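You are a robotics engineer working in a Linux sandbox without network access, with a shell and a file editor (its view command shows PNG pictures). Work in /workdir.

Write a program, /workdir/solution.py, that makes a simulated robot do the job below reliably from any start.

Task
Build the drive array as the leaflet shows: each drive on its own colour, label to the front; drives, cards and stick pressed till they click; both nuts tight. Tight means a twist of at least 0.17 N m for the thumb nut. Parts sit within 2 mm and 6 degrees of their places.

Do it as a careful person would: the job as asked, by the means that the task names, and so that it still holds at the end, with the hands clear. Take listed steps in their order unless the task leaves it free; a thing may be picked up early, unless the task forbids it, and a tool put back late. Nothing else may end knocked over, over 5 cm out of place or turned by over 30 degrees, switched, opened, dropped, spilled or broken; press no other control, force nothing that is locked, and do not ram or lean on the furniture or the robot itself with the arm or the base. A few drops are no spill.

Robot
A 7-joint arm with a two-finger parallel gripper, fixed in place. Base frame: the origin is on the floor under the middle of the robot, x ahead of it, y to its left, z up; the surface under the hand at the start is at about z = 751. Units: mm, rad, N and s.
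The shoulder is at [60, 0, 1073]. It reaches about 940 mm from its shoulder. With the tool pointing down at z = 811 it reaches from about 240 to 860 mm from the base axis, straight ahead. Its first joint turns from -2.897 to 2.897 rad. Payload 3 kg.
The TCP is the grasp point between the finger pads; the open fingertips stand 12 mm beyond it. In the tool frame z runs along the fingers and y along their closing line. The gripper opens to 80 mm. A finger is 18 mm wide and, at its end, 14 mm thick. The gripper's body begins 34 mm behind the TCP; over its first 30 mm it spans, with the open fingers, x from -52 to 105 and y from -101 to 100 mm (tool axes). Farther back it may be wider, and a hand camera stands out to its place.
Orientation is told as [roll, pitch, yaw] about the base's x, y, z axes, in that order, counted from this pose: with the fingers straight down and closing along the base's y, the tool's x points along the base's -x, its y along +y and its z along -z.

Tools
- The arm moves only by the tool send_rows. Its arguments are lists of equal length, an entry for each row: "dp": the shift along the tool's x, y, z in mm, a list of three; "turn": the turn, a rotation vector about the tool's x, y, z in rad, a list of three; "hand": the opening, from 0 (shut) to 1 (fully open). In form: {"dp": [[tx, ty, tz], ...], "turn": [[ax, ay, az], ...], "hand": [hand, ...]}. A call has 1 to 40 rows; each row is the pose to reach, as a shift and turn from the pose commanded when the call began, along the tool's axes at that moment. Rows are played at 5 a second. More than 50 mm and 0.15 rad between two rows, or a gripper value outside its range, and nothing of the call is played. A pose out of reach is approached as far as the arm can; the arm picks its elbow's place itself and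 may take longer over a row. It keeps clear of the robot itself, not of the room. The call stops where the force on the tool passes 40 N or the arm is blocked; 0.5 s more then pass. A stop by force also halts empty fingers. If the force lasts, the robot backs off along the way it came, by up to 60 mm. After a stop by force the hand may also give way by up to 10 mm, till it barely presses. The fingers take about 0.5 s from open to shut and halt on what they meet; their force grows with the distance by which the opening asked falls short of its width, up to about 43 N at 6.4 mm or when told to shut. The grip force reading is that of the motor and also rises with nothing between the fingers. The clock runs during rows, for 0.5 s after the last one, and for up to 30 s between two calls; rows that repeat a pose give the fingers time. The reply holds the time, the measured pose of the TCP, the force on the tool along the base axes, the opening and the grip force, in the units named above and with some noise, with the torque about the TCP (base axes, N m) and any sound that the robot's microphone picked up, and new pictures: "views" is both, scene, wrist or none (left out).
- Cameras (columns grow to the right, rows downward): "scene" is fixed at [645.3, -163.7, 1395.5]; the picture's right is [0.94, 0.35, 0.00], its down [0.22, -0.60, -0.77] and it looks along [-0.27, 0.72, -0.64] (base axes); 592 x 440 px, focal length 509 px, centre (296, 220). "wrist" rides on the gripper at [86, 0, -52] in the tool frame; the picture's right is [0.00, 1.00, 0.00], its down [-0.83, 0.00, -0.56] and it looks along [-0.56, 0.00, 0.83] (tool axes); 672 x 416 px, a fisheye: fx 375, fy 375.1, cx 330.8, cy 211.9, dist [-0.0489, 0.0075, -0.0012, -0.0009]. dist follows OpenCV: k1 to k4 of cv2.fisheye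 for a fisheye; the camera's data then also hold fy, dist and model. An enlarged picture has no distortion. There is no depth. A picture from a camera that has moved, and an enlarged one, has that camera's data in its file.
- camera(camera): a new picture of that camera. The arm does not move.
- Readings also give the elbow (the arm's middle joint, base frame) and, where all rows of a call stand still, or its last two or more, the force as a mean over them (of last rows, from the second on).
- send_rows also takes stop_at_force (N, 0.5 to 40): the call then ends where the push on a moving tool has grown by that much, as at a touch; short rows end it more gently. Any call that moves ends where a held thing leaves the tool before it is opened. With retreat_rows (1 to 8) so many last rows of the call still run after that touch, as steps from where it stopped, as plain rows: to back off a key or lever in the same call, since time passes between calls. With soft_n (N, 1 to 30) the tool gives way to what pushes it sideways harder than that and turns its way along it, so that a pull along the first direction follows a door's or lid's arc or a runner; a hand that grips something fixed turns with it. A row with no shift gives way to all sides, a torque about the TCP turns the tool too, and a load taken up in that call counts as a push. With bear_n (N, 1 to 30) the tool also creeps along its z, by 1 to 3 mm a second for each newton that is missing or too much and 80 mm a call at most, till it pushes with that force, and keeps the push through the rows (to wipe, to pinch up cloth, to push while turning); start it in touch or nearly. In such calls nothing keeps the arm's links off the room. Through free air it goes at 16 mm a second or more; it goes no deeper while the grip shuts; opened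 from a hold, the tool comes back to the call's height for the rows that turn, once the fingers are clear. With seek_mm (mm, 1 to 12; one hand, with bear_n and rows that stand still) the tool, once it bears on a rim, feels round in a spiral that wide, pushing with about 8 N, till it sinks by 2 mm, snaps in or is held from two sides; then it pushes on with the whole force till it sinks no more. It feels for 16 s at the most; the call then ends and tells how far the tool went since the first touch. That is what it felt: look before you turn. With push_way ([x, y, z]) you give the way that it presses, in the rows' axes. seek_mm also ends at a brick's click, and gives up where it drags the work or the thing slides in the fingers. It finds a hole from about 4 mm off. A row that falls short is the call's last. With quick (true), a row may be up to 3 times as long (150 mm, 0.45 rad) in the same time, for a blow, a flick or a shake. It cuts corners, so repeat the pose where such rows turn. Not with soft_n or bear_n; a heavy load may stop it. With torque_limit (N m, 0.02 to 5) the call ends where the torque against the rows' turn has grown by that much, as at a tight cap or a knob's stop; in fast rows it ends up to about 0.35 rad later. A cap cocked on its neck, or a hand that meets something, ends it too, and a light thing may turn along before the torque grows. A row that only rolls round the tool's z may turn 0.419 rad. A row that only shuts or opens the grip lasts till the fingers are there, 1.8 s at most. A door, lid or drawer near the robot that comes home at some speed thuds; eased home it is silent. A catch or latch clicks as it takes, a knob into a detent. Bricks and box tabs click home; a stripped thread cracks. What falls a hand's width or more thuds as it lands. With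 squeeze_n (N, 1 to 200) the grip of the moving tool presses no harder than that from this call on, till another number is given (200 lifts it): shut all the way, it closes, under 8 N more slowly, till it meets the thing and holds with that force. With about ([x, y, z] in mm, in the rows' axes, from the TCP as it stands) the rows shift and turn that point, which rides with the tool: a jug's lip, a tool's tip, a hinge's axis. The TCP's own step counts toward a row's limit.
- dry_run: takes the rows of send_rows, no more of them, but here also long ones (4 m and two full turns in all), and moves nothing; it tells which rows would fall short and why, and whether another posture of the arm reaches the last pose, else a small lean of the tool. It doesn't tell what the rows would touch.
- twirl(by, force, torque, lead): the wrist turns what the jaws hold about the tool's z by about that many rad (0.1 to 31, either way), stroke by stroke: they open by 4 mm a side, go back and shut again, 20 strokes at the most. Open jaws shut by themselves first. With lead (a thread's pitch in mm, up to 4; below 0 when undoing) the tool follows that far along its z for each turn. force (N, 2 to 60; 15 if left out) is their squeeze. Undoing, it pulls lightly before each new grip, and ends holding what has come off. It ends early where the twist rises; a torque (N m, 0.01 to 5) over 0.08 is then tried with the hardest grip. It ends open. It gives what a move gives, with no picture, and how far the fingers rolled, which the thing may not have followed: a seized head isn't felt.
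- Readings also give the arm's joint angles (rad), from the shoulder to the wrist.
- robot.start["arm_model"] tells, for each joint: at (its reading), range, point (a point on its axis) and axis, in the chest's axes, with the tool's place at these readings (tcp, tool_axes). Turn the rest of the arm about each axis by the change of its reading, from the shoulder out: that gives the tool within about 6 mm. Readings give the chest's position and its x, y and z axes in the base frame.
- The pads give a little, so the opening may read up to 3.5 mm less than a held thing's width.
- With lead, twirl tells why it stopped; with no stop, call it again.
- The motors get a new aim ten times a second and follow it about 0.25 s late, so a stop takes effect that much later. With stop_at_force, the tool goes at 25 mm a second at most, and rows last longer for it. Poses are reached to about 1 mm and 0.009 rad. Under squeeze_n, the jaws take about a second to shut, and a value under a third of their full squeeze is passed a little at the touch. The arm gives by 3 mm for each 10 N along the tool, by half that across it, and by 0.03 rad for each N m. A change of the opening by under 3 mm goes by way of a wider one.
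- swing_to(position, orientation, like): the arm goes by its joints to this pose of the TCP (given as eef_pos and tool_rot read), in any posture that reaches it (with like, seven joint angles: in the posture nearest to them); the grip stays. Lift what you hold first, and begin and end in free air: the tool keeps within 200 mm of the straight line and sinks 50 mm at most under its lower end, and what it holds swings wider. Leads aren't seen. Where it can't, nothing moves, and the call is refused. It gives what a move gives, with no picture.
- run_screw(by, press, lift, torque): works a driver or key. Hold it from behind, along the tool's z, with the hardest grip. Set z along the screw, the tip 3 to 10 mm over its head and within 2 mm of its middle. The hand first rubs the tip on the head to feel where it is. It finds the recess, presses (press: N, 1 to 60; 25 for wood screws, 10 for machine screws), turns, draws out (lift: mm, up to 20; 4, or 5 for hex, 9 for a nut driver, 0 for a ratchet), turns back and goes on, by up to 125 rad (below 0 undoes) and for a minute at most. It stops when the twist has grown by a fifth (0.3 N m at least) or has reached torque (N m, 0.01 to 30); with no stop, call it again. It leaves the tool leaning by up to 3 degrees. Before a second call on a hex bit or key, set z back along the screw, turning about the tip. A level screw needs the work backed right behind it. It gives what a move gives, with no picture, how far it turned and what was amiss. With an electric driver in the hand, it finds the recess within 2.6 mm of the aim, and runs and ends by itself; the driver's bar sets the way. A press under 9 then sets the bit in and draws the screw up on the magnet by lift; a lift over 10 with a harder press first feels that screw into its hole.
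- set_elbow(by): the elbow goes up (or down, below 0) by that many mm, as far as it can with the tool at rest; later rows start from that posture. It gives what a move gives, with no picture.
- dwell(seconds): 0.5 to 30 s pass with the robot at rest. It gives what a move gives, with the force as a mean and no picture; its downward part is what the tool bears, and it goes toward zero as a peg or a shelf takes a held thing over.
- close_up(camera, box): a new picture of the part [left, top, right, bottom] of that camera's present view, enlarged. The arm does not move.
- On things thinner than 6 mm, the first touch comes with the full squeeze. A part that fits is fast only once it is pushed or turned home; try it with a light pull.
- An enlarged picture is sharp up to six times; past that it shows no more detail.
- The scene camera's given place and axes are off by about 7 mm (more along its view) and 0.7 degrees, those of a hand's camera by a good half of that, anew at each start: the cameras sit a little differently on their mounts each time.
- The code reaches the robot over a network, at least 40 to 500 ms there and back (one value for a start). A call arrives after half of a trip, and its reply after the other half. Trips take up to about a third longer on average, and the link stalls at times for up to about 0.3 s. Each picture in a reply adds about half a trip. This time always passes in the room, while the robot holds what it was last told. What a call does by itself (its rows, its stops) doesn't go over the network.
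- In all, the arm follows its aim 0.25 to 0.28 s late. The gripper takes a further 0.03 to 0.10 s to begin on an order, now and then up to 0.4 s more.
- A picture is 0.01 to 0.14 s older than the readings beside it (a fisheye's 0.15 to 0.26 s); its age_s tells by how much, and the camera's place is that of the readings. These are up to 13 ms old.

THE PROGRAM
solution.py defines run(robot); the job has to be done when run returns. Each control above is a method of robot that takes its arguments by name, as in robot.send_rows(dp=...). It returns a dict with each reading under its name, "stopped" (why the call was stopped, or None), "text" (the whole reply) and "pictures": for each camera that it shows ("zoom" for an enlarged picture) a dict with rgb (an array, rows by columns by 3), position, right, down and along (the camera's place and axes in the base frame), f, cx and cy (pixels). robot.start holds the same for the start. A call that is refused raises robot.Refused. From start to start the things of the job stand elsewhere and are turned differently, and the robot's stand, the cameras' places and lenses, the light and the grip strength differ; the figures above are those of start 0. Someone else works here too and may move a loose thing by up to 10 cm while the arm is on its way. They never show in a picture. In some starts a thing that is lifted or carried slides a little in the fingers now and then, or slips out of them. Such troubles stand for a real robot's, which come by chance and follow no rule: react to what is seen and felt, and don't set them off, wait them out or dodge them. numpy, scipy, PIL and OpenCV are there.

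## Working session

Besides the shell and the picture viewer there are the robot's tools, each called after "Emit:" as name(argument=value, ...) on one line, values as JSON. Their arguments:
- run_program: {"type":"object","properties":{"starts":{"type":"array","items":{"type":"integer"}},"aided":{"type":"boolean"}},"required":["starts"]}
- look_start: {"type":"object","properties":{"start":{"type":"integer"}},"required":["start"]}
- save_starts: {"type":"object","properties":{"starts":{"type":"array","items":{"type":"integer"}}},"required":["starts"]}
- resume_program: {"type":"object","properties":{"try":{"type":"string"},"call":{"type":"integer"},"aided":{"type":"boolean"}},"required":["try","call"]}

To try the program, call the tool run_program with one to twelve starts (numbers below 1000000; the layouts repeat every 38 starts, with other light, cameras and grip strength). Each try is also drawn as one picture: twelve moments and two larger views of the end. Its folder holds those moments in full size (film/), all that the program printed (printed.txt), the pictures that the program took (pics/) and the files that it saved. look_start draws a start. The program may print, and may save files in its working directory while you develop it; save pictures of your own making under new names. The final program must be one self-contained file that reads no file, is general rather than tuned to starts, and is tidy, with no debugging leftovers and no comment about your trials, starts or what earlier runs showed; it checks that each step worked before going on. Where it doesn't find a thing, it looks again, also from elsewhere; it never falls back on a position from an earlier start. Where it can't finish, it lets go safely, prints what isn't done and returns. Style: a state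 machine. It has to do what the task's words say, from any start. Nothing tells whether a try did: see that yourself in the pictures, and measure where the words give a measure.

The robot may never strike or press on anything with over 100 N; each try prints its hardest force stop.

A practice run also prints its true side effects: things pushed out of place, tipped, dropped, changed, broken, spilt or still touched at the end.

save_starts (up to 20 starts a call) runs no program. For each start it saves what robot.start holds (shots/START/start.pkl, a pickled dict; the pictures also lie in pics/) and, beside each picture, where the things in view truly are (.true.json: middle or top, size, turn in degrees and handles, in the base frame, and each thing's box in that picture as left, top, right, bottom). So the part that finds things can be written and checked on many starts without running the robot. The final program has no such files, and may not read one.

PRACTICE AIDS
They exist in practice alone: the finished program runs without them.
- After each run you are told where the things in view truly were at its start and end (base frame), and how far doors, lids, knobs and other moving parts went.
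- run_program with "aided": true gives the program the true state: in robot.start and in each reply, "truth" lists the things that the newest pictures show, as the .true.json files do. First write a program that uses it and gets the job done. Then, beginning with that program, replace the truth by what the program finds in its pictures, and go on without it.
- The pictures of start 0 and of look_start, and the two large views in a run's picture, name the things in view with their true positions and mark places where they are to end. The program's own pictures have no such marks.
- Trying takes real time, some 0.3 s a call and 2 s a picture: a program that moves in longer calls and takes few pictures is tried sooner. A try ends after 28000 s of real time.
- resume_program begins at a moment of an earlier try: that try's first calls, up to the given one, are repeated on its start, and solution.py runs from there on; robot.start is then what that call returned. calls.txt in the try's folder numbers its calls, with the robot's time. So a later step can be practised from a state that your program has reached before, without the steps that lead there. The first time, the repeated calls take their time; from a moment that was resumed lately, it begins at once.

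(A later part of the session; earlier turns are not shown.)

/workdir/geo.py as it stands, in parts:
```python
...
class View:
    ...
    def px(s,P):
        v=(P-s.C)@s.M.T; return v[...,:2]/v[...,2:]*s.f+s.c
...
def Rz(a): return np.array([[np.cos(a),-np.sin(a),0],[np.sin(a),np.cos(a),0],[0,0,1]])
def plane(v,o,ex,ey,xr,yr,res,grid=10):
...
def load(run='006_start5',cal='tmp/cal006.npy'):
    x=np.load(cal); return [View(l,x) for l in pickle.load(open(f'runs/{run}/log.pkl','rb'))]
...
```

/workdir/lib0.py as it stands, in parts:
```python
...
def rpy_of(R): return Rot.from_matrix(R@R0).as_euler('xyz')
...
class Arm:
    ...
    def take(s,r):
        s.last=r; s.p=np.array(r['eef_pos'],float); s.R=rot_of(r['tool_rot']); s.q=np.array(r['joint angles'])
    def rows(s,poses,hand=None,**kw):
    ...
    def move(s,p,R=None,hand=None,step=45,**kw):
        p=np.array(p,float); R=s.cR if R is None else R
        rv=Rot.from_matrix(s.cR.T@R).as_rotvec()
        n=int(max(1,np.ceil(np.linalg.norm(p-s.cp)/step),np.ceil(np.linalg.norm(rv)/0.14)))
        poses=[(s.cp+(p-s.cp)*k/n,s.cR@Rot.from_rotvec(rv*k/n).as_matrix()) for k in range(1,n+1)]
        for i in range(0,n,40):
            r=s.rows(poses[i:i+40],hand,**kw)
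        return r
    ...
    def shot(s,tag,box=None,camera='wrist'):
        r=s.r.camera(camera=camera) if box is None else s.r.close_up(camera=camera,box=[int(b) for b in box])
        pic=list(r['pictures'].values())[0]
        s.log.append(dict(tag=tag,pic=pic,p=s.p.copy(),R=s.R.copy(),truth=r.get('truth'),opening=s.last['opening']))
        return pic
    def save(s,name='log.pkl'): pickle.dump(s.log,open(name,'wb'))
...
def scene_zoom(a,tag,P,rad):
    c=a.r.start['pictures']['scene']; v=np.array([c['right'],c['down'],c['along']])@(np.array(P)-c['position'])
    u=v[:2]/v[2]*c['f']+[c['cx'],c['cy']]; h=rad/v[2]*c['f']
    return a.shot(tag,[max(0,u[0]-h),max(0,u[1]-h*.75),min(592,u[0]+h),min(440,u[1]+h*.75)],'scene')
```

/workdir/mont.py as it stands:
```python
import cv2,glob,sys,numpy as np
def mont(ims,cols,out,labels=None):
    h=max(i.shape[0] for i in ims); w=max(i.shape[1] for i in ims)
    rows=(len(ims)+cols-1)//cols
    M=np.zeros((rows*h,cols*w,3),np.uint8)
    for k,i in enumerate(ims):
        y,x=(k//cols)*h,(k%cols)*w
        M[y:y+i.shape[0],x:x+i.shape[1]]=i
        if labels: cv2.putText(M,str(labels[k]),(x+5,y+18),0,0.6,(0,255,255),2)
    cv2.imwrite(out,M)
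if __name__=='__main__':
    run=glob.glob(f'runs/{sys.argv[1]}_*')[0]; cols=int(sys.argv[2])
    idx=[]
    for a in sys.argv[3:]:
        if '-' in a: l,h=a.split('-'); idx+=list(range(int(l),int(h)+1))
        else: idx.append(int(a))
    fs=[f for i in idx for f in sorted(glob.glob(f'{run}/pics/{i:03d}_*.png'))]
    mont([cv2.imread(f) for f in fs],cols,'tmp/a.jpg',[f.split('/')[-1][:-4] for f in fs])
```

View /workdir/tmp/a.jpg

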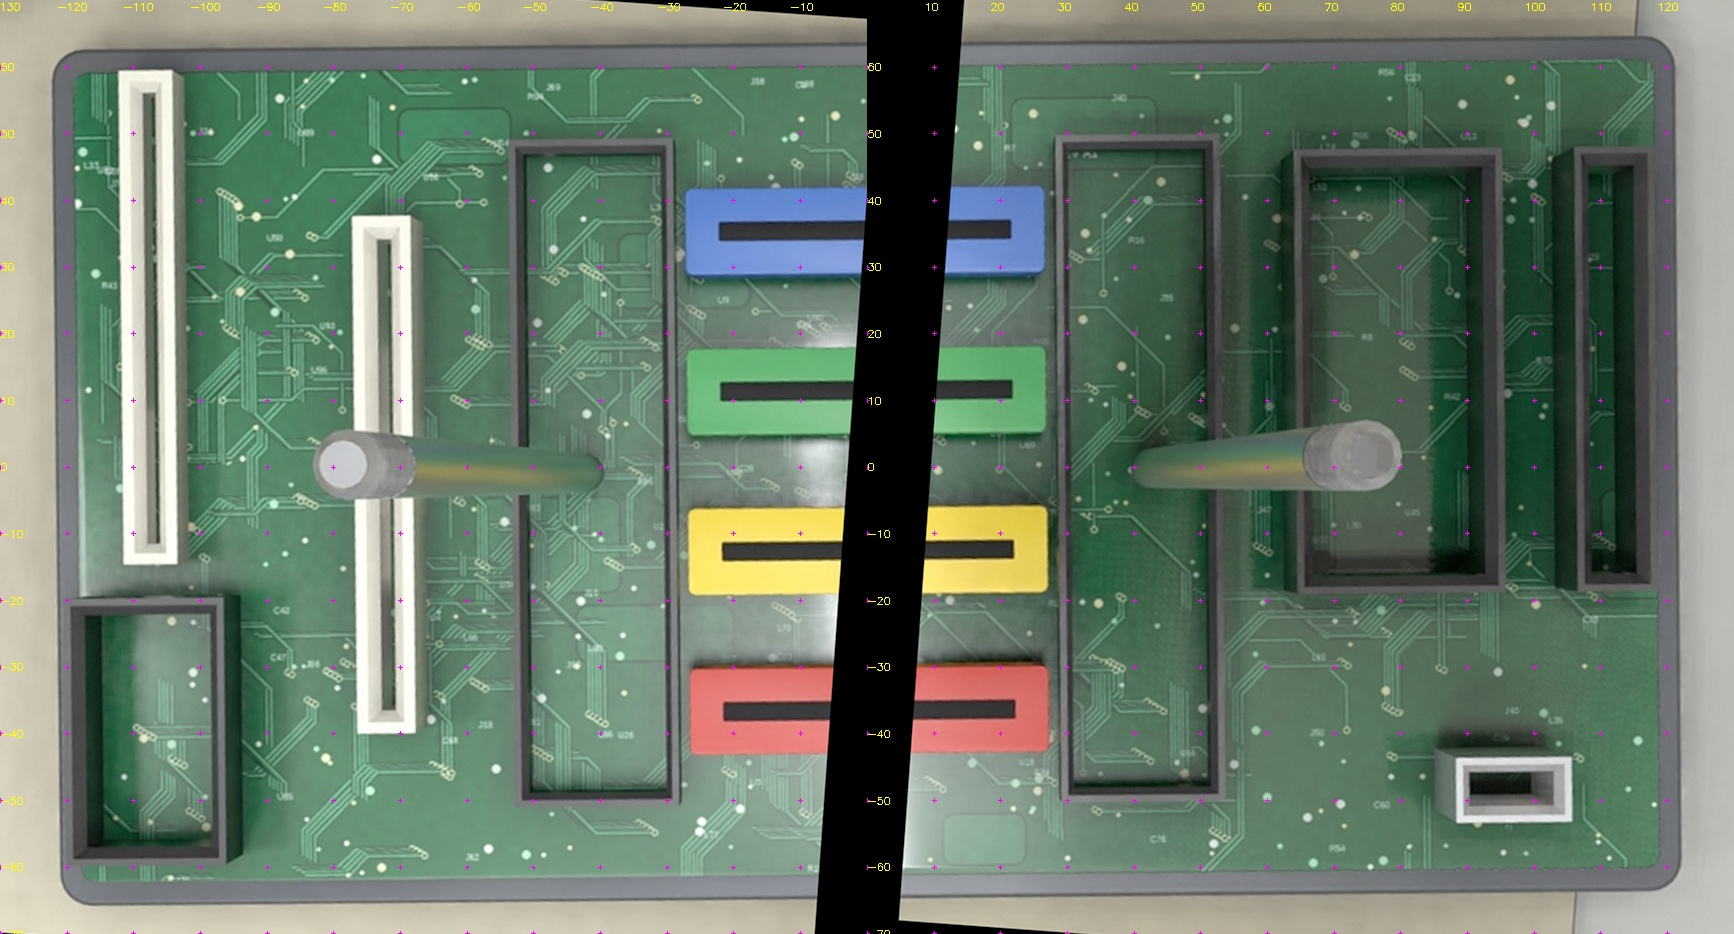

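```bash
cd /workdir; cat >> geo.py <<'EOF'
def samp(img,u):
    u=u.astype('f4'); sh=u.shape[:-1]; u=u.reshape(-1,u.shape[-2],2)
    return cv2.remap(img,u[...,0],u[...,1],cv2.INTER_LINEAR,borderMode=cv2.BORDER_REPLICATE).reshape(sh+(-1,))
def edge_score(V,P,T):
    """mean colour step across the points P (tangent T) over the views"""
    tot=0;n=0
    for v in V:
        if not hasattr(v,'g'): v.g=cv2.GaussianBlur(np.sqrt(v.rgb.astype('f4')),(0,0),0.7)
        u=v.px(P); t=v.px(P+T*.1)-u; t/=np.linalg.norm(t,axis=-1,keepdims=True); nn=t[:,::-1]*[1,-1]
        ok=(u>3).all(1)&(u<np.array(v.rgb.shape[1::-1])-4).all(1)
        if ok.sum()<3: continue
        d=samp(v.g,(u+nn*.8)[None])[0]-samp(v.g,(u-nn*.8)[None])[0]
        tot+=np.linalg.norm(d[ok].mean(0))*ok.sum(); n+=ok.sum()
    return tot/max(n,1)
def line_scan(V,o,R,axis,pos,span,zr,pr=1.5):
    """edge along the other axis at coordinate pos: best (pos,z)"""
    best=[]
    ps=np.arange(pos-pr,pos+pr,0.1); zs=np.arange(zr[0],zr[1],0.25)
    s=np.linspace(span[0],span[1],15); S=np.zeros((len(ps),len(zs)))
    for i,p in enumerate(ps):
        for j,z in enumerate(zs):
            L=np.zeros((15,3)); L[:,axis]=p; L[:,1-axis]=s; L[:,2]=z
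            S[i,j]=edge_score(V,o+L@R.T,R[:,1-axis])
    return ps,zs,S
def peaks(ps,zs,S,n=3):
    from scipy.ndimage import maximum_filter
    m=(S==maximum_filter(S,(7,9))); ii=np.argwhere(m); ii=sorted(ii,key=lambda a:-S[tuple(a)])[:n]
    return ' '.join(f'({ps[i]:.1f},z{zs[j]:.2f}:{S[i,j]:.1f})' for i,j in ii)
EOF
cat > t2.py <<'EOF'
from geo import *
V=[v for i,v in enumerate(load()[:30]) if i%3 and i not in (25,26)]; R=Rz(np.radians(4.45)); o=np.array([542,-6,0.])
def go(name,axis,pos,span,zr,pr=1.5): print(name,'xy'[axis],peaks(*line_scan(V,o,R,axis,pos,span,zr,pr)),flush=True)
for n,y in (('red',-36),('blue',36)):
    go(n,0,-27,(y-4,y+4),(764,776));go(n,0,27,(y-4,y+4),(764,776))
    for d in (-6.5,6.5,-1.5,1.5):
        go(n+'L',1,y+d,(-20,-5),(764,776),1);go(n+'R',1,y+d,(5,20),(764,776),1)
go('base',0,-125,(-50,50),(758,768),2);go('base',0,125,(-50,50),(758,768),2)
for sp in ((-110,-50),(50,110)):
    go('base',1,-66,sp,(758,768),2);go('base',1,66,sp,(758,768),2)
    go('pcb',1,-62,sp,(758,768),2);go('pcb',1,62,sp,(758,768),2)
go('pcb',0,-122,(-10,50),(758,768),2);go('pcb',0,122,(-50,-20),(758,768),2)
EOF
time python3 t2.py
```

```text
red x (-27.0,z772.25:5.3) (-28.3,z769.50:4.4) (-27.7,z773.50:3.7)
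red x (26.9,z772.00:4.3) (28.3,z775.50:3.0) (27.0,z767.25:2.9)
redL y (-43.0,z772.25:2.8) (-43.5,z765.75:1.2) (-42.9,z766.50:1.1)
redR y (-42.9,z772.25:2.9) (-43.5,z765.75:1.5) (-43.5,z768.00:1.4)
redL y (-30.1,z772.25:4.4) (-29.0,z770.00:2.0) (-30.4,z764.00:1.9)
redR y (-30.1,z772.25:3.6) (-30.3,z764.00:2.0) (-30.5,z766.00:1.7)
redL y (-38.0,z772.25:5.7) (-36.8,z775.75:2.8) (-38.5,z768.25:2.6)
redR y (-37.9,z772.25:5.9) (-38.4,z768.25:3.3) (-36.8,z775.75:2.2)
redL y (-35.1,z772.25:5.7) (-35.5,z767.75:2.4) (-33.6,z764.00:0.8)
redR y (-35.1,z772.25:5.7) (-35.5,z768.00:3.3) (-34.7,z775.75:3.1)
blue x (-27.2,z772.25:5.0) (-28.5,z769.75:4.0) (-28.0,z773.50:3.4)
blue x (26.7,z772.25:4.5) (28.4,z770.75:3.0) (28.3,z773.50:2.9)
blueL y (28.9,z772.25:3.6) (29.8,z764.75:2.5)
blueR y (29.0,z772.25:3.9) (29.8,z764.50:2.2) (28.5,z767.50:1.2)
blueL y (41.8,z772.25:3.6) (42.9,z765.25:2.5) (42.6,z767.50:2.1)
blueR y (41.9,z772.25:4.1) (42.9,z765.25:2.7) (41.5,z766.75:2.4)
blueL y (33.9,z772.50:5.7) (34.5,z768.00:3.1) (34.2,z775.50:3.0)
blueR y (34.0,z772.50:6.2) (34.4,z775.50:3.4) (35.0,z764.50:3.0)
blueL y (36.8,z772.50:5.8) (37.3,z768.50:3.6) (37.9,z764.75:3.0)
blueR y (36.9,z772.50:6.1) (37.4,z768.25:4.0) (36.5,z769.50:3.4)
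base x (-124.5,z765.50:2.4) (-126.8,z760.00:1.5) (-126.7,z762.75:1.1)
base x (124.5,z765.00:2.9) (125.8,z762.00:2.0) (124.0,z763.25:1.2)
base y (-66.5,z765.00:3.4) (-67.9,z758.50:1.7) (-64.2,z759.50:0.9)
base y (65.0,z765.00:2.2) (66.4,z759.00:1.5) (64.3,z767.75:1.4)
pcb y (-62.6,z766.25:1.7) (-61.3,z762.00:1.0) (-60.2,z758.75:1.0)
pcb y (63.9,z766.25:1.4) (61.1,z766.50:1.3) (62.3,z767.75:1.1)
base y (-66.2,z764.50:2.8) (-65.0,z767.00:1.5) (-67.4,z758.25:1.4)
base y (65.5,z765.00:2.3) (64.7,z765.75:2.0) (64.8,z767.75:1.6)
pcb y (-62.1,z766.50:1.4) (-63.6,z760.25:0.9) (-60.1,z760.25:0.9)
pcb y (61.7,z766.25:1.6) (62.9,z767.75:1.3) (63.9,z766.75:1.0)
pcb x (-124.0,z766.50:2.5) (-120.1,z760.50:1.5) (-123.6,z759.00:1.4)
pcb x (123.9,z766.25:2.4) (120.9,z766.25:1.5) (121.1,z767.75:1.4)
real	0m39.673s
user	0m39.661s
sys	0m0.160s
```

```bash
cd /workdir; cat > t2.py <<'EOF'
from geo import *
V=[v for i,v in enumerate(load()[:30]) if i%3 and i not in (25,26)]; R=Rz(np.radians(4.6)); o=np.array([542,-6,0.])+R@[-.15,-.5,0]
def go(name,axis,pos,span,zr,pr=1.5): print(name,'xy'[axis],peaks(*line_scan(V,o,R,axis,pos,span,zr,pr),4),flush=True)
def box(n,x0,x1,y0,y1,zr,pr=2.5):
    mx,my=(x1-x0)*.2,(y1-y0)*.15
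    go(n,0,x0+1,(y0+my,y1-my),zr,pr);go(n,0,x1-1,(y0+my,y1-my),zr,pr)
    go(n,1,y0+1,(x0+mx,x1-mx),zr,pr);go(n,1,y1-1,(x0+mx,x1-mx),zr,pr)
import sys
if sys.argv[1]=='a':
  box('mem',-111,-103,-13,60,(769,778))
  box('card',-76,-68,-38,38,(771,780))
  box('bat',-118,-95,-58,-19,(772,781))
  box('combL',-54,-29,-50,50,(766,774))
else:
  box('combR',29,54,-50,50,(766,774))
  box('fan',63,93,-18,47,(772,781))
  box('filter',104,115,-18,47,(772,781))
  box('usb',86,103,-51,-42,(772,781))
EOF
(python3 t2.py a > tmp/a.txt &  python3 t2.py b > tmp/b.txt; wait); cat tmp/a.txt tmp/b.txt
```

```text
mem x (-111.9,z771.50:5.9) (-108.8,z770.00:4.8) (-110.4,z774.75:4.3) (-107.7,z769.00:3.9)
mem x (-103.8,z771.50:5.8) (-106.5,z770.75:4.7) (-105.0,z774.75:4.3) (-102.5,z774.75:3.7)
mem y (-13.3,z771.50:6.8) (-11.5,z774.00:2.2) (-11.6,z771.50:2.1) (-11.9,z769.00:1.9)
mem y (61.0,z771.50:6.6) (57.9,z770.00:2.3) (59.3,z773.25:1.3) (56.6,z776.25:1.2)
card x (-76.2,z774.50:5.6) (-73.0,z772.75:4.1) (-75.3,z777.50:3.8) (-74.6,z779.75:2.9)
card x (-67.5,z774.50:5.6) (-70.8,z772.75:5.4) (-69.4,z778.25:3.8) (-66.6,z778.00:3.2)
card y (-38.6,z774.50:5.9) (-36.9,z774.25:2.4) (-35.3,z772.75:2.4) (-37.4,z772.00:1.7)
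card y (38.4,z774.50:7.5) (37.9,z777.75:3.8) (35.1,z772.75:2.7) (36.9,z776.25:2.1)
bat x (-118.0,z775.75:2.6) (-117.2,z772.75:2.6) (-118.7,z774.25:2.4) (-119.3,z776.75:2.2)
bat x (-95.9,z774.25:4.3) (-97.7,z772.00:2.5) (-96.4,z775.50:2.4) (-98.4,z772.50:2.0)
bat y (-57.0,z774.25:3.6) (-55.5,z772.75:2.3) (-59.5,z778.00:1.5) (-58.9,z779.25:1.4)
bat y (-18.2,z774.25:2.9) (-19.3,z774.25:2.5) (-20.7,z772.75:2.5) (-17.8,z778.75:2.1)
combL x (-51.4,z767.00:2.9) (-53.4,z766.00:2.4) (-52.6,z770.25:2.3) (-53.1,z769.25:2.2)
combL x (-28.8,z770.50:3.4) (-30.5,z766.00:3.3) (-30.0,z768.00:3.2) (-30.8,z769.50:3.1)
combL y (-48.5,z766.25:3.4) (-49.4,z770.25:3.4) (-48.4,z769.25:2.5) (-50.1,z766.00:2.3)
combL y (50.0,z767.25:2.6) (49.4,z768.25:2.5) (50.3,z770.25:2.5) (48.3,z769.25:2.3)
combR x (30.7,z766.00:3.1) (31.1,z767.50:3.1) (29.9,z770.50:3.0) (28.9,z770.25:2.3)
combR x (53.2,z767.75:3.1) (51.7,z769.25:3.0) (52.6,z770.25:2.8) (51.5,z766.75:2.8)
combR y (-49.3,z770.25:3.7) (-48.4,z766.25:3.3) (-48.2,z769.25:2.8) (-50.0,z766.00:2.4)
combR y (48.3,z769.25:2.8) (48.1,z767.00:2.7) (49.5,z768.25:2.7) (48.8,z766.25:2.6)
fan x (63.5,z776.25:2.9) (64.6,z775.75:2.9) (64.2,z773.50:2.3) (63.6,z780.25:1.6)
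fan x (94.3,z776.50:3.2) (93.2,z776.50:2.8) (92.4,z778.25:2.7) (91.8,z774.75:2.3)
fan y (-17.9,z776.25:3.3) (-16.4,z774.50:1.9) (-18.1,z772.25:1.9) (-19.2,z772.00:1.9)
fan y (46.9,z776.25:2.5) (46.5,z772.50:2.5) (45.6,z773.50:2.1) (47.3,z773.75:2.1)
filter x (106.0,z776.50:3.6) (104.9,z776.50:3.6) (104.4,z777.75:3.3) (106.0,z773.75:2.7)
filter x (115.6,z777.25:2.9) (114.3,z774.75:2.5) (112.1,z780.00:2.1) (115.8,z773.75:2.0)
filter y (-17.8,z776.25:3.4) (-16.2,z775.00:2.1) (-17.7,z780.00:2.0) (-19.1,z772.25:1.9)
filter y (46.9,z776.25:2.7) (45.8,z777.75:2.2) (46.6,z772.50:2.0) (46.1,z780.50:1.9)
usb x (86.3,z777.75:5.8) (88.7,z776.25:3.4) (87.5,z777.25:3.0) (87.3,z775.00:2.7)
usb x (103.4,z777.75:6.5) (103.5,z775.00:3.0) (101.1,z776.50:2.7) (99.6,z780.75:2.2)
usb y (-52.5,z778.50:4.6) (-50.4,z776.25:3.9) (-51.4,z778.50:3.0) (-51.2,z780.75:2.8)
usb y (-43.1,z777.50:7.3) (-45.5,z776.25:5.8) (-44.1,z779.50:3.8) (-42.7,z780.75:3.4)
```

```bash
cd /workdir; python3 -c "
from geo import *
V=load()
mont([v.rgb[...,::-1] for v in V[30:38]]+[V[23].rgb[...,::-1]],3,'tmp/a.jpg',[f'{i}' for i in range(30,39)])
"
```

```text
(no output)
```

View /workdir/tmp/a.jpg

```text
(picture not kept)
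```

```bash
cd /workdir; python3 -c "
from geo import *
V=load()
idx=[38,39,41,42,44,45,46,47,48,50,51,52]
mont([cv2.resize(V[i].rgb[...,::-1],None,fx=.7,fy=.7,interpolation=cv2.INTER_AREA) for i in idx],4,'tmp/a.jpg',idx)
import json
for s in range(38):
    T={t['name']:t for t in json.load(open(f'shots/{s}/pics/000_scene.true.json'))['things']}
    y=T['yellow array drive']; R=Rz(np.radians(y['yaw']))
    c=T['red controller card']; R2=Rz(np.radians(c['yaw']))
    print(s,[(int(round((R.T@(np.array(T[n+' array drive']['centre'])-y['centre']))[1])),T[n+' array drive']['yaw']-y['yaw']) for n in ('blue','red','green')],R2.T@(np.array(T['white dust filter']['centre'])-c['centre']),T['white dust filter']['yaw']-c['yaw'])
" | awk 'NR%4==1'
```

```text
0 [(30, 0.0), (60, 0.0), (90, 0.0)] [91.22 24.75 -2.  ] 0.0
4 [(30, 0.0), (59, 0.0), (89, 0.0)] [91.47 24.76 -2.  ] 0.0
8 [(30, 0.0), (60, 0.0), (91, 0.0)] [90.6  26.41 -2.  ] 0.0
12 [(30, 0.0), (60, 0.0), (91, 0.0)] [91.26 24.84 -2.  ] 0.0
16 [(31, 0.0), (60, 0.0), (90, 0.0)] [90.83 25.58 -2.  ] 0.0
20 [(30, 0.0), (60, 0.0), (90, 0.0)] [91.18 25.2  -2.  ] 0.0
24 [(31, 0.0), (60, 0.0), (90, 0.0)] [91.07 25.51 -2.  ] 0.0
28 [(31, 0.0), (61, 0.0), (91, 0.0)] [91.23 25.19 -2.  ] 0.0
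32 [(30, 0.0), (60, 0.0), (90, 0.0)] [90.83 24.79 -2.  ] 0.0
36 [(30, 0.0), (61, 0.0), (90, 0.0)] [92.12 24.38 -2.  ] 0.0
```

View /workdir/tmp/a.jpg

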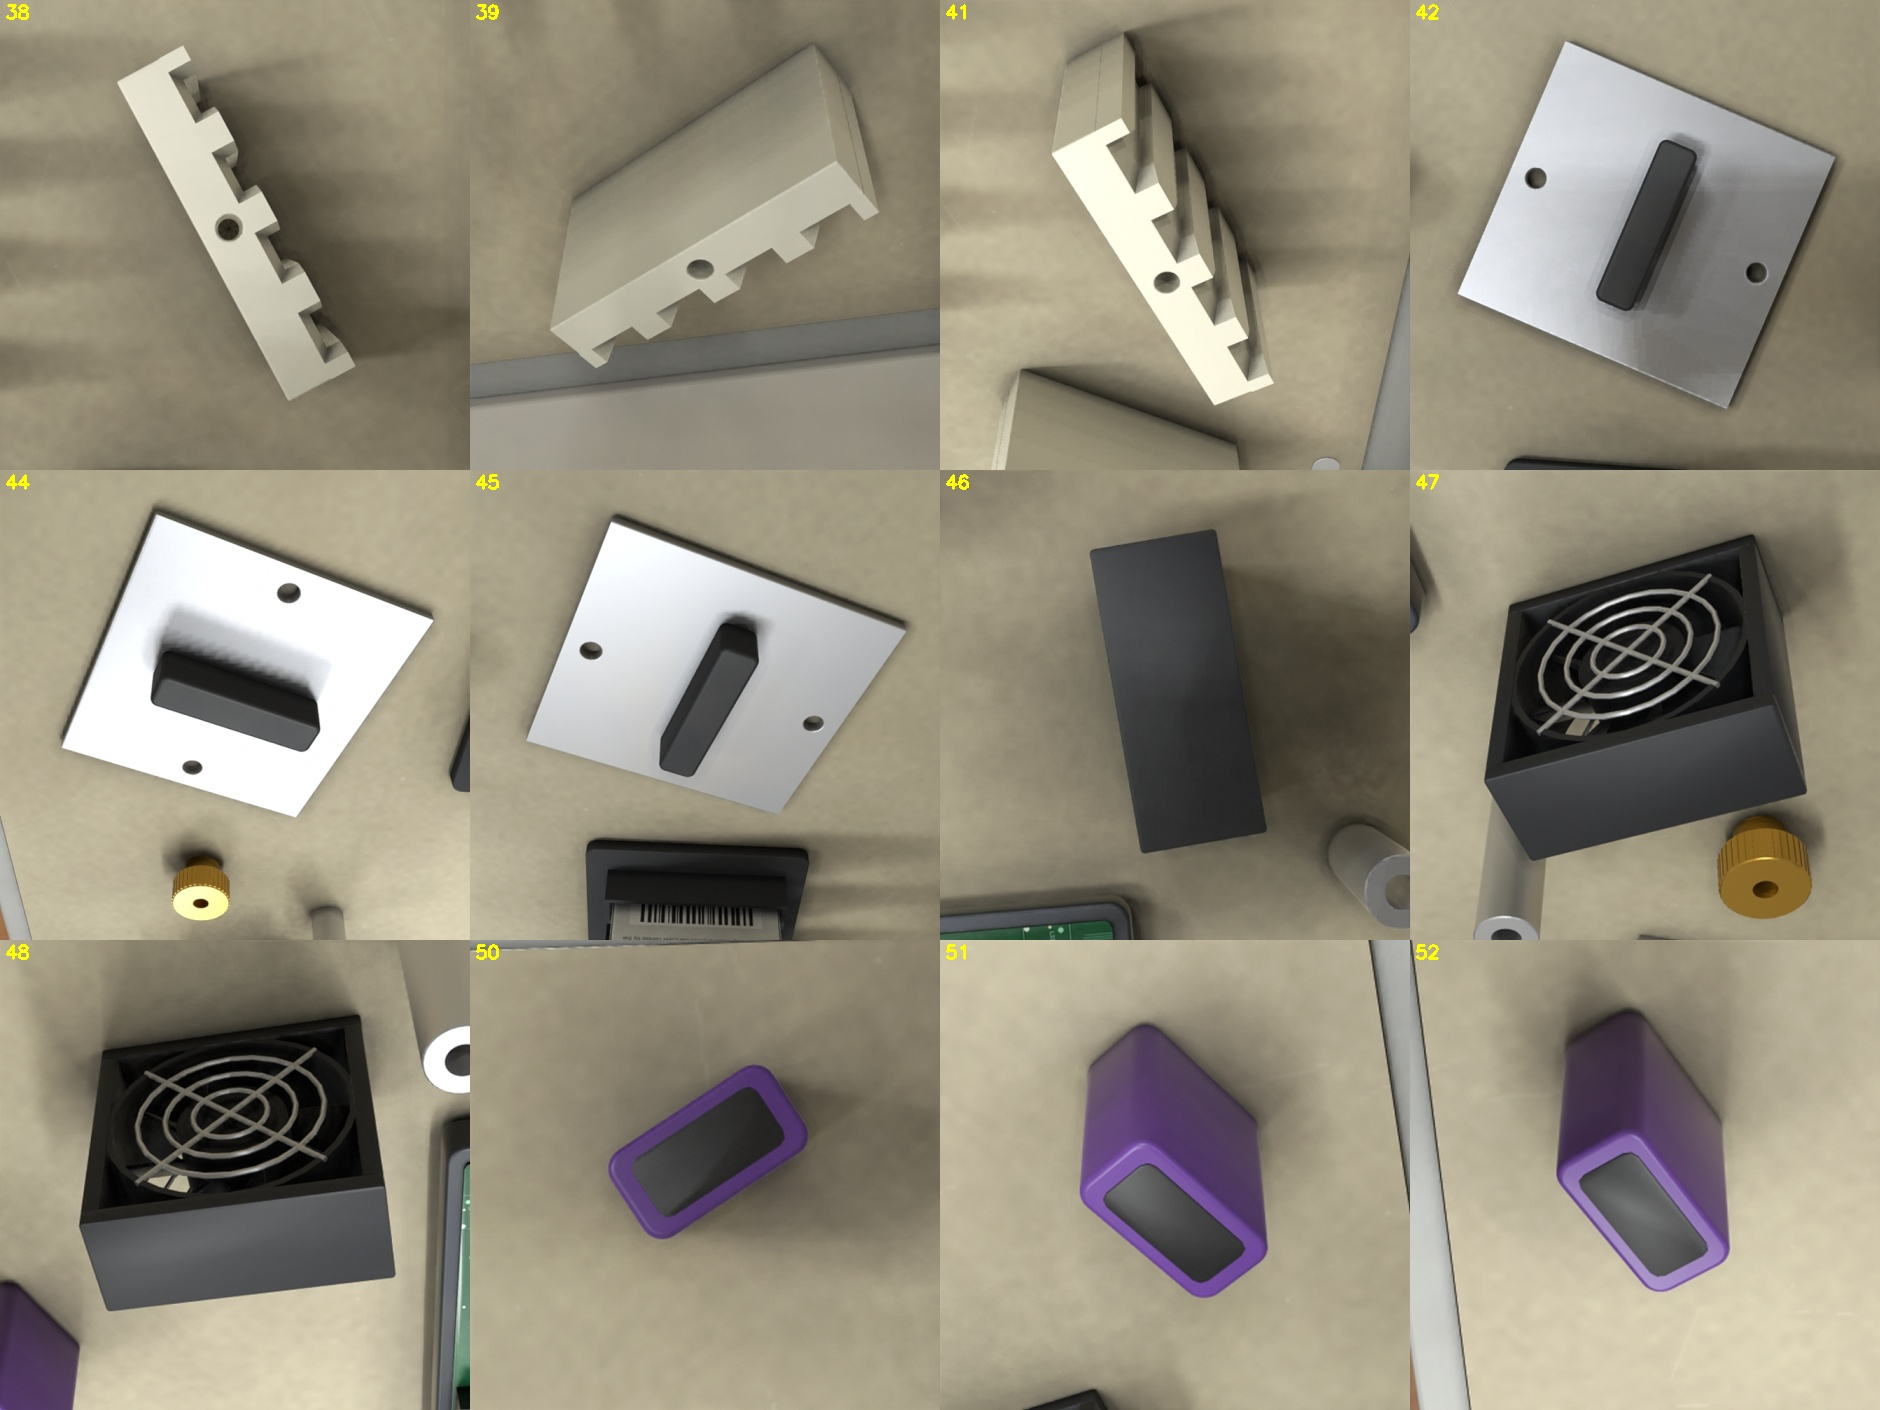

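```bash
cd /workdir; python3 -c "
from geo import *
V=load(); Z=np.array([0,0,1.])
ims=[]
R=Rz(np.radians(-62)); ims.append(plane(V[38],[507,390,812.2],R[:,1],-R[:,0],(-55,55),(-20,20),0.12,5))
ims.append(plane(V[41],[507,390,812.2],R[:,1],-R[:,0],(-55,55),(-20,20),0.12,5))
R=Rz(np.radians(-94)); 
ims.append(plane(V[32],np.array([572,-171,752])+R[:,0]*3,R[:,1],Z,(-55,55),(0,75),0.12,5))
ims.append(plane(V[31],np.array([572,-171,752])+R[:,0]*4.5,R[:,1],Z,(-55,55),(0,75),0.12,5))
a=np.vstack([np.hstack(ims[:2]),np.hstack(ims[2:])])
R=Rz(np.radians(67)); b=plane(V[42],[360,245,756.2],R[:,0],R[:,1],(-60,60),(-55,55),0.2,10)
R=Rz(np.radians(-94));c=plane(V[33],np.array([572,-171,752])+R[:,1]*-50,R[:,0],Z,(30,90),(0,66),0.12,5)
d=plane(V[37],np.array([469,240,752])+R[:,1]*-5,R[:,0],Z,(-45,45),(0,121),0.22,10)
h=550; bot=np.hstack([x[:h] for x in (b,c,d)])
mont([a,bot],1,'tmp/a.png'); m=cv2.imread('tmp/a.png'); cv2.imwrite('tmp/a.jpg',m[:a.shape[0]+h])
"
```

```text
(no output)
```

View /workdir/tmp/a.jpg

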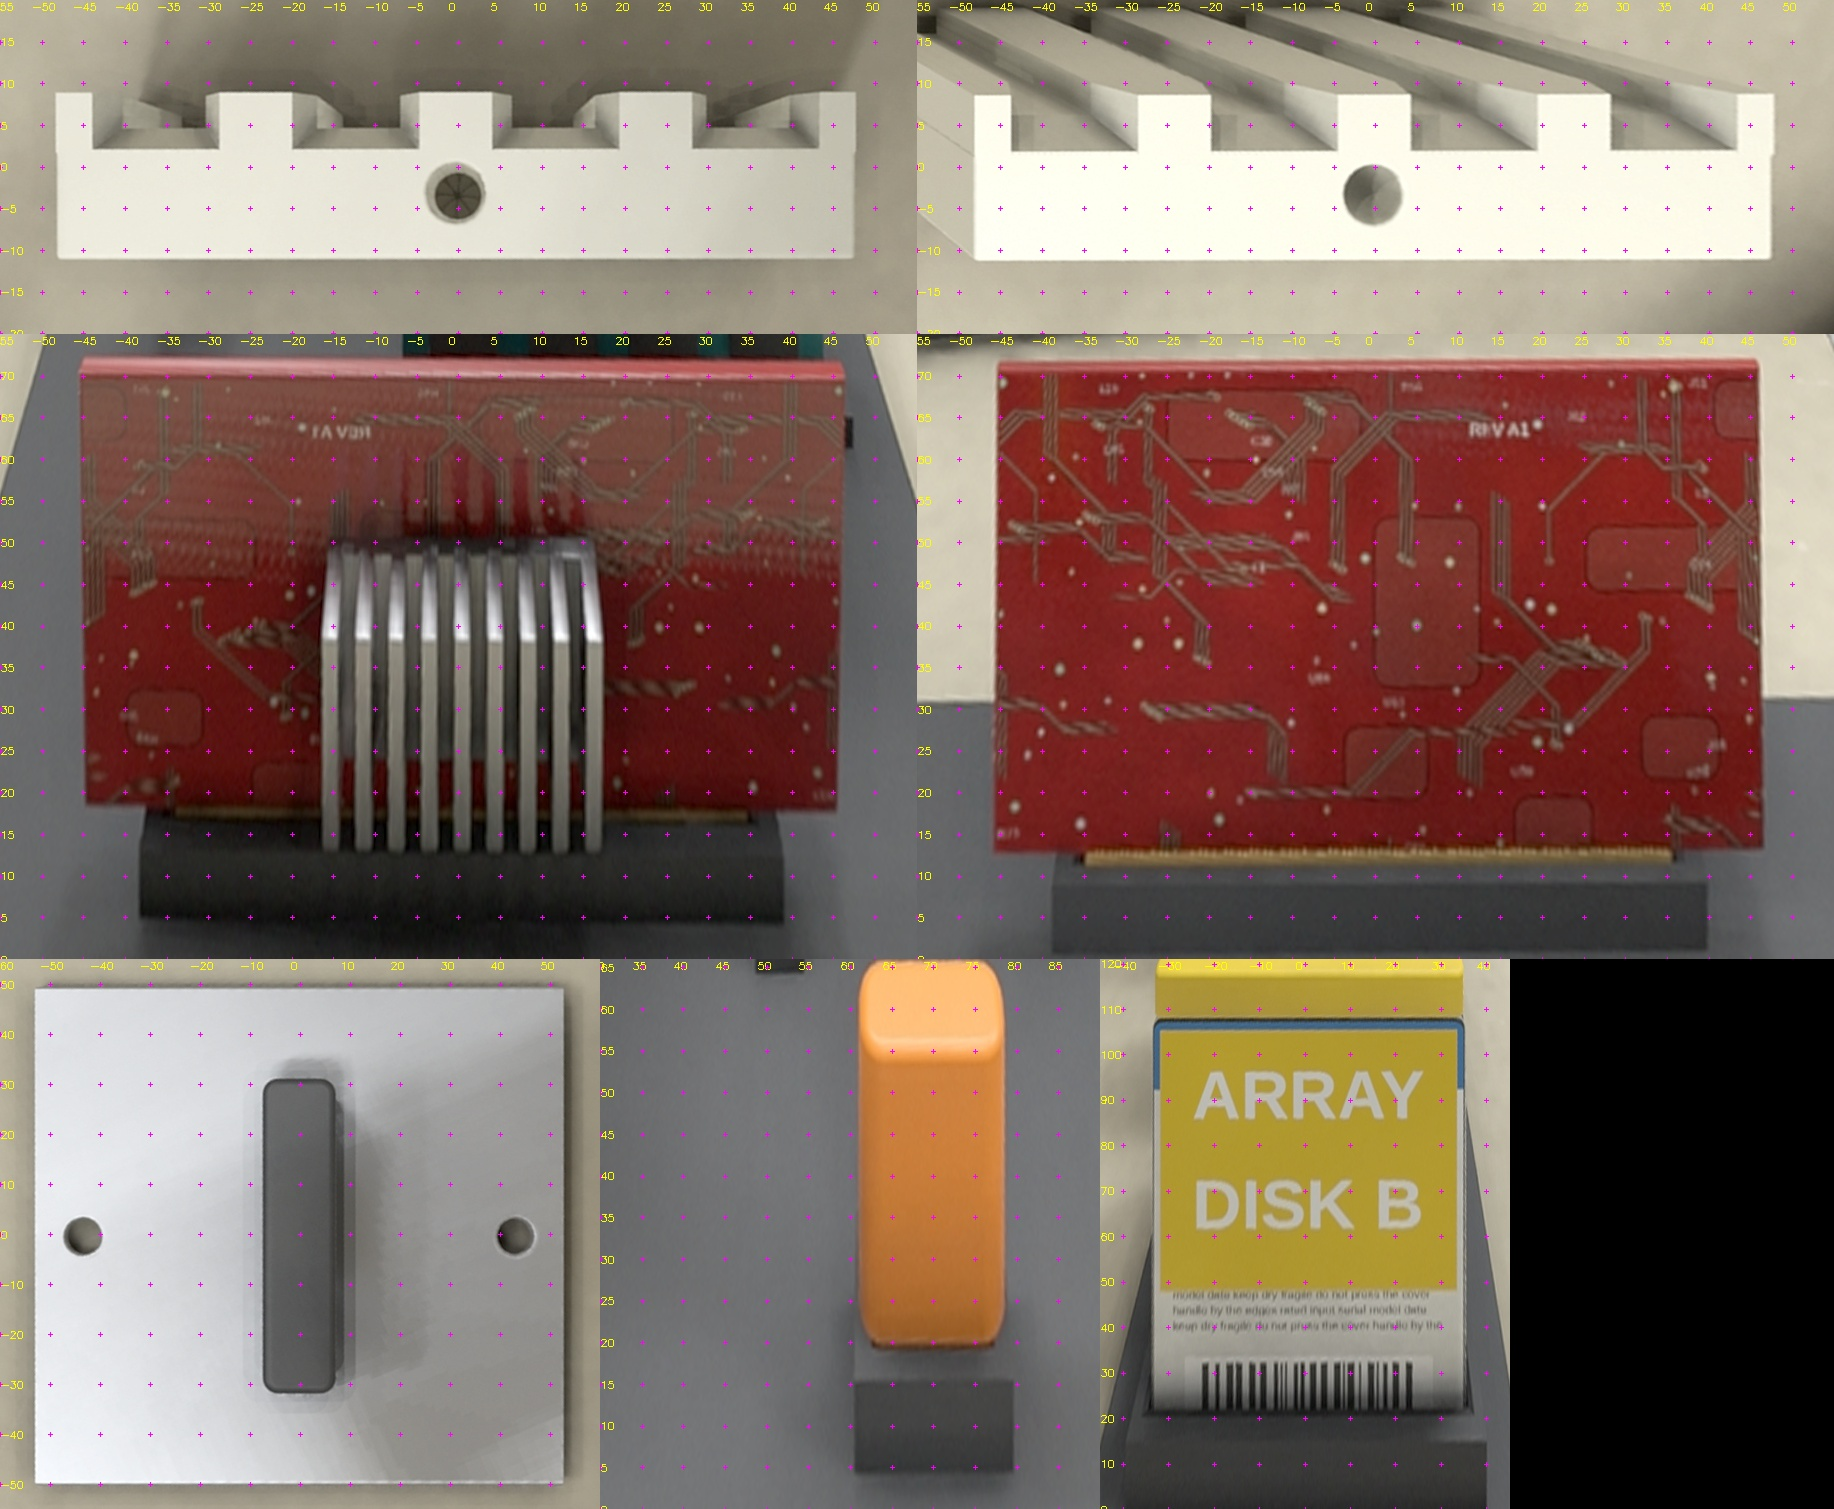

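```bash
cd /workdir; cat lib0.py > solution.py; cat >> solution.py <<'EOF'
def run(robot):
    a=Arm(robot)
    c=robot.start['pictures']['scene']
    z=np.array(c['down']); z/=np.linalg.norm(z); al=np.array(c['along']); al-=z*(al@z); al/=np.linalg.norm(al); rt=np.cross(z,al)
    P=np.array(c['position'])+al*560+z*70
    a.move([400,250,1080])
    for k,x in enumerate((-rt,al,-al,rt)):
        R=np.c_[x,np.cross(z,x),z]
        r=robot.swing_to(position=P.tolist(),orientation=rpy_of(R).tolist()); a.take(r); a.cp,a.cR=a.p.copy(),a.R.copy()
        print(r['text'])
        scene_zoom(a,'hand',a.p-z*90,200)
        scene_zoom(a,'hand',a.p-z*10,75)
        if k==1:
            a.shot('fingers'); a.shot('fingers',[100,270,260,416])
            for h in (0.25,0.0):
                r=a.rows([(a.cp,a.cR)]*3,hand=h); print(r['text'])
                scene_zoom(a,'hand',a.p-z*10,60); a.shot('fingers',[250,270,410,416])
            a.rows([(a.cp,a.cR)]*3,hand=1)
    a.save()
EOF
```

```text
(no output)
```

Emit:
run_program(starts=[0])

```text
start 0: the program ran to its end; ended at 22 s after 22 calls; force stops 0; side effects: none; picture: runs/007_start0/film.png
truly, at the start (base frame, mm): array chassis middle [462.0, 450.0, 826.0], turned 50.0 degrees; guide comb middle [57.0, 611.0, 782.0], turned -148.0 degrees; long sleeve middle [323.0, 765.0, 780.0], turned -59.0 degrees; guide comb middle [412.0, 690.0, 782.0], turned 44.0 degrees; long sleeve middle [253.0, 652.0, 780.0], turned 103.0 degrees; top plate middle [201.0, 512.0, 762.0], turned -53.0 degrees; black fan middle [405.0, 227.0, 782.0], turned -41.0 degrees; white dust filter middle [679.0, 310.0, 788.0], turned -45.0 degrees; purple cache battery middle [502.0, 266.0, 773.0], turned 16.0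 degrees; red array drive middle [353.0, 607.0, 813.0], turned -61.0 degrees; yellow array drive middle [301.0, 578.0, 813.0], turned -61.0 degrees; green array drive middle [380.0, 621.0, 813.0], turned -61.0 degrees; blue array drive middle [327.0, 593.0, 813.0], turned -61.0 degrees; thumb nut middle [480.0, 194.0, 762.0], turned -153.0 degrees; thumb nut middle [305.0, 375.0, 762.0], turned 141.0 degrees; red controller card middle [597.0, 357.0, 790.0], turned -45.0 degrees
truly, at the end (base frame, mm): array chassis middle [462.0, 450.0, 826.0], turned 50.0 degrees; guide comb middle [57.0, 611.0, 782.0], turned -148.0 degrees; guide comb middle [412.0, 690.0, 782.0], turned 44.0 degrees; top plate middle [201.0, 512.0, 762.0], turned -53.0 degrees; black fan middle [405.0, 227.0, 782.0], turned -41.0 degrees; white dust filter middle [679.0, 310.0, 788.0], turned -45.0 degrees; purple cache battery middle [502.0, 266.0, 773.0], turned 16.0 degrees; yellow array drive middle [301.0, 578.0, 813.0], turned -61.0 degrees; thumb nut middle [480.0, 194.0, 762.0], turned -153.0 degrees; thumb nut middle [305.0, 375.0, 762.0], turned 141.0 degrees; red controller card middle [597.0, 357.0, 790.0], turned -45.0 degrees; teal memory module middle [648.0, 341.0, 773.0], turned -45.0 degrees; orange boot stick middle [613.0, 276.0, 782.0], turned -45.0 degrees; card stand middle [630.0, 324.0, 761.0], turned -45.0 degrees; platter middle [665.0, 71.0, 773.0], turned -45.0 degrees; platter middle [732.0, 138.0, 773.0], turned -45.0 degrees
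t: 3.5
eef_pos: [509.6, 199.9, 985.6]
tool_rot: [-0.687, 0.005, 0.354]
contact_force: [-0.3, -0.4, 0.5]
wrist_torque: [0.01, -0.02, 0.05]
opening: 80.0
grip_force: 0.1
joint angles: [0.909, 0.07, -0.283, 2.255, -0.71, 1.15, 0.679]
elbow: [137.5, 67.0, 1382.1]
chest position: [-0.0, -0.1, 1073.1]
chest axes: [[1.0, 0.0, 0.0001], [0.0, 1.0, 0.0001], [-0.0001, -0.0001, 1.0]]
t: 7.9
eef_pos: [509.8, 200.0, 985.6]
tool_rot: [0.0, -0.689, -1.215]
contact_force: [-0.1, 0.2, 0.1]
wrist_torque: [-0.01, -0.04, 0.01]
opening: 80.0
grip_force: 0.0
joint angles: [-1.091, -0.482, 1.656, 2.3, -0.241, 0.951, 1.909]
elbow: [61.9, 174.4, 1349.5]
chest position: [-0.0, -0.0, 1073.1]
chest axes: [[1.0, 0.0, 0.0], [0.0, 1.0, -0.0001], [0.0, 0.0001, 1.0]]
t: 10.2
eef_pos: [509.9, 199.8, 985.9]
tool_rot: [0.0, -0.689, -1.213]
contact_force: [0.2, 0.0, -0.5]
mean force: [-0.01, 0.06, -0.15]
wrist_torque: [0.0, -0.04, -0.02]
opening: 20.0
grip_force: 0.0
joint angles: [-1.091, -0.482, 1.655, 2.3, -0.241, 0.951, 1.909]
elbow: [61.9, 174.4, 1349.5]
joints allow a turn about the tool's z of: [1.047, -5.76]
chest position: [-0.0, -0.1, 1073.1]
chest axes: [[1.0, 0.0, 0.0], [0.0, 1.0, 0.0], [0.0, 0.0, 1.0]]
t: 12.0
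eef_pos: [509.9, 199.8, 985.8]
tool_rot: [0.0, -0.689, -1.213]
contact_force: [0.1, -0.5, 0.5]
mean force: [0.08, 0.05, -0.16]
wrist_torque: [-0.03, -0.01, 0.04]
opening: 0.1
grip_force: 32.6
joint angles: [-1.091, -0.482, 1.655, 2.3, -0.241, 0.951, 1.909]
elbow: [61.9, 174.4, 1349.5]
joints allow a turn about the tool's z of: [1.047, -5.76]
chest position: [-0.0, -0.1, 1073.1]
chest axes: [[1.0, 0.0, 0.0], [0.0, 1.0, 0.0], [0.0, 0.0, 1.0]]
t: 18.6
eef_pos: [509.9, 199.4, 985.1]
tool_rot: [-0.005, 0.691, 1.925]
contact_force: [-0.2, 0.3, -0.1]
wrist_torque: [0.01, -0.01, 0.0]
opening: 79.8
grip_force: 0.1
joint angles: [0.552, 0.065, 0.079, 2.258, -0.742, 1.157, -0.869]
elbow: [143.0, 59.5, 1382.3]
chest position: [-0.0, -0.1, 1073.1]
chest axes: [[1.0, 0.0, 0.0], [0.0, 1.0, 0.0], [0.0, 0.0, 1.0]]
t: 21.8
eef_pos: [509.3, 199.9, 985.5]
tool_rot: [0.691, 0.0, -2.786]
contact_force: [-0.5, 0.0, -0.7]
wrist_torque: [0.04, 0.01, -0.03]
opening: 79.8
grip_force: 0.1
joint angles: [0.51, 0.065, 0.122, 2.257, -0.74, 1.162, -2.44]
elbow: [143.0, 59.5, 1382.3]
chest position: [-0.0, -0.1, 1073.1]
chest axes: [[1.0, 0.0, 0.0], [0.0, 1.0, 0.0], [0.0, 0.0, 1.0]]
```

```bash
cd /workdir; python3 -c "
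from geo import *
L=pickle.load(open('runs/007_start0/log.pkl','rb')); V=[View(l,np.zeros(6)) for l in L]
print([(i,l['tag']) for i,l in enumerate(L)])
def P(i,ax,xr,yr,res,g): l=L[i]; return plane(V[i],l['p'],l['R'][:,ax],-l['R'][:,2],xr,yr,res,g)
a=np.hstack([P(0,0,(-110,130),(-30,200),0.4,20),P(2,1,(-130,130),(-30,200),0.4,20),P(10,1,(-130,130),(-30,200),0.4,20)])
b=np.hstack([P(1,0,(-40,40),(-30,50),0.18,10),P(6,1,(-55,55),(-30,50),0.18,10),P(3,1,(-75,75),(-30,50),0.18,10)])
c=np.hstack([cv2.resize(L[i]['pic']['rgb'][...,::-1],(480,440)) for i in (4,5,7,9)])
w=1870
cv2.imwrite('tmp/a.jpg',np.vstack([x[:,:w] for x in (a,b,c)]))
"
```

```text
[(0, 'hand'), (1, 'hand'), (2, 'hand'), (3, 'hand'), (4, 'fingers'), (5, 'fingers'), (6, 'hand'), (7, 'fingers'), (8, 'hand'), (9, 'fingers'), (10, 'hand'), (11, 'hand'), (12, 'hand'), (13, 'hand')]
```

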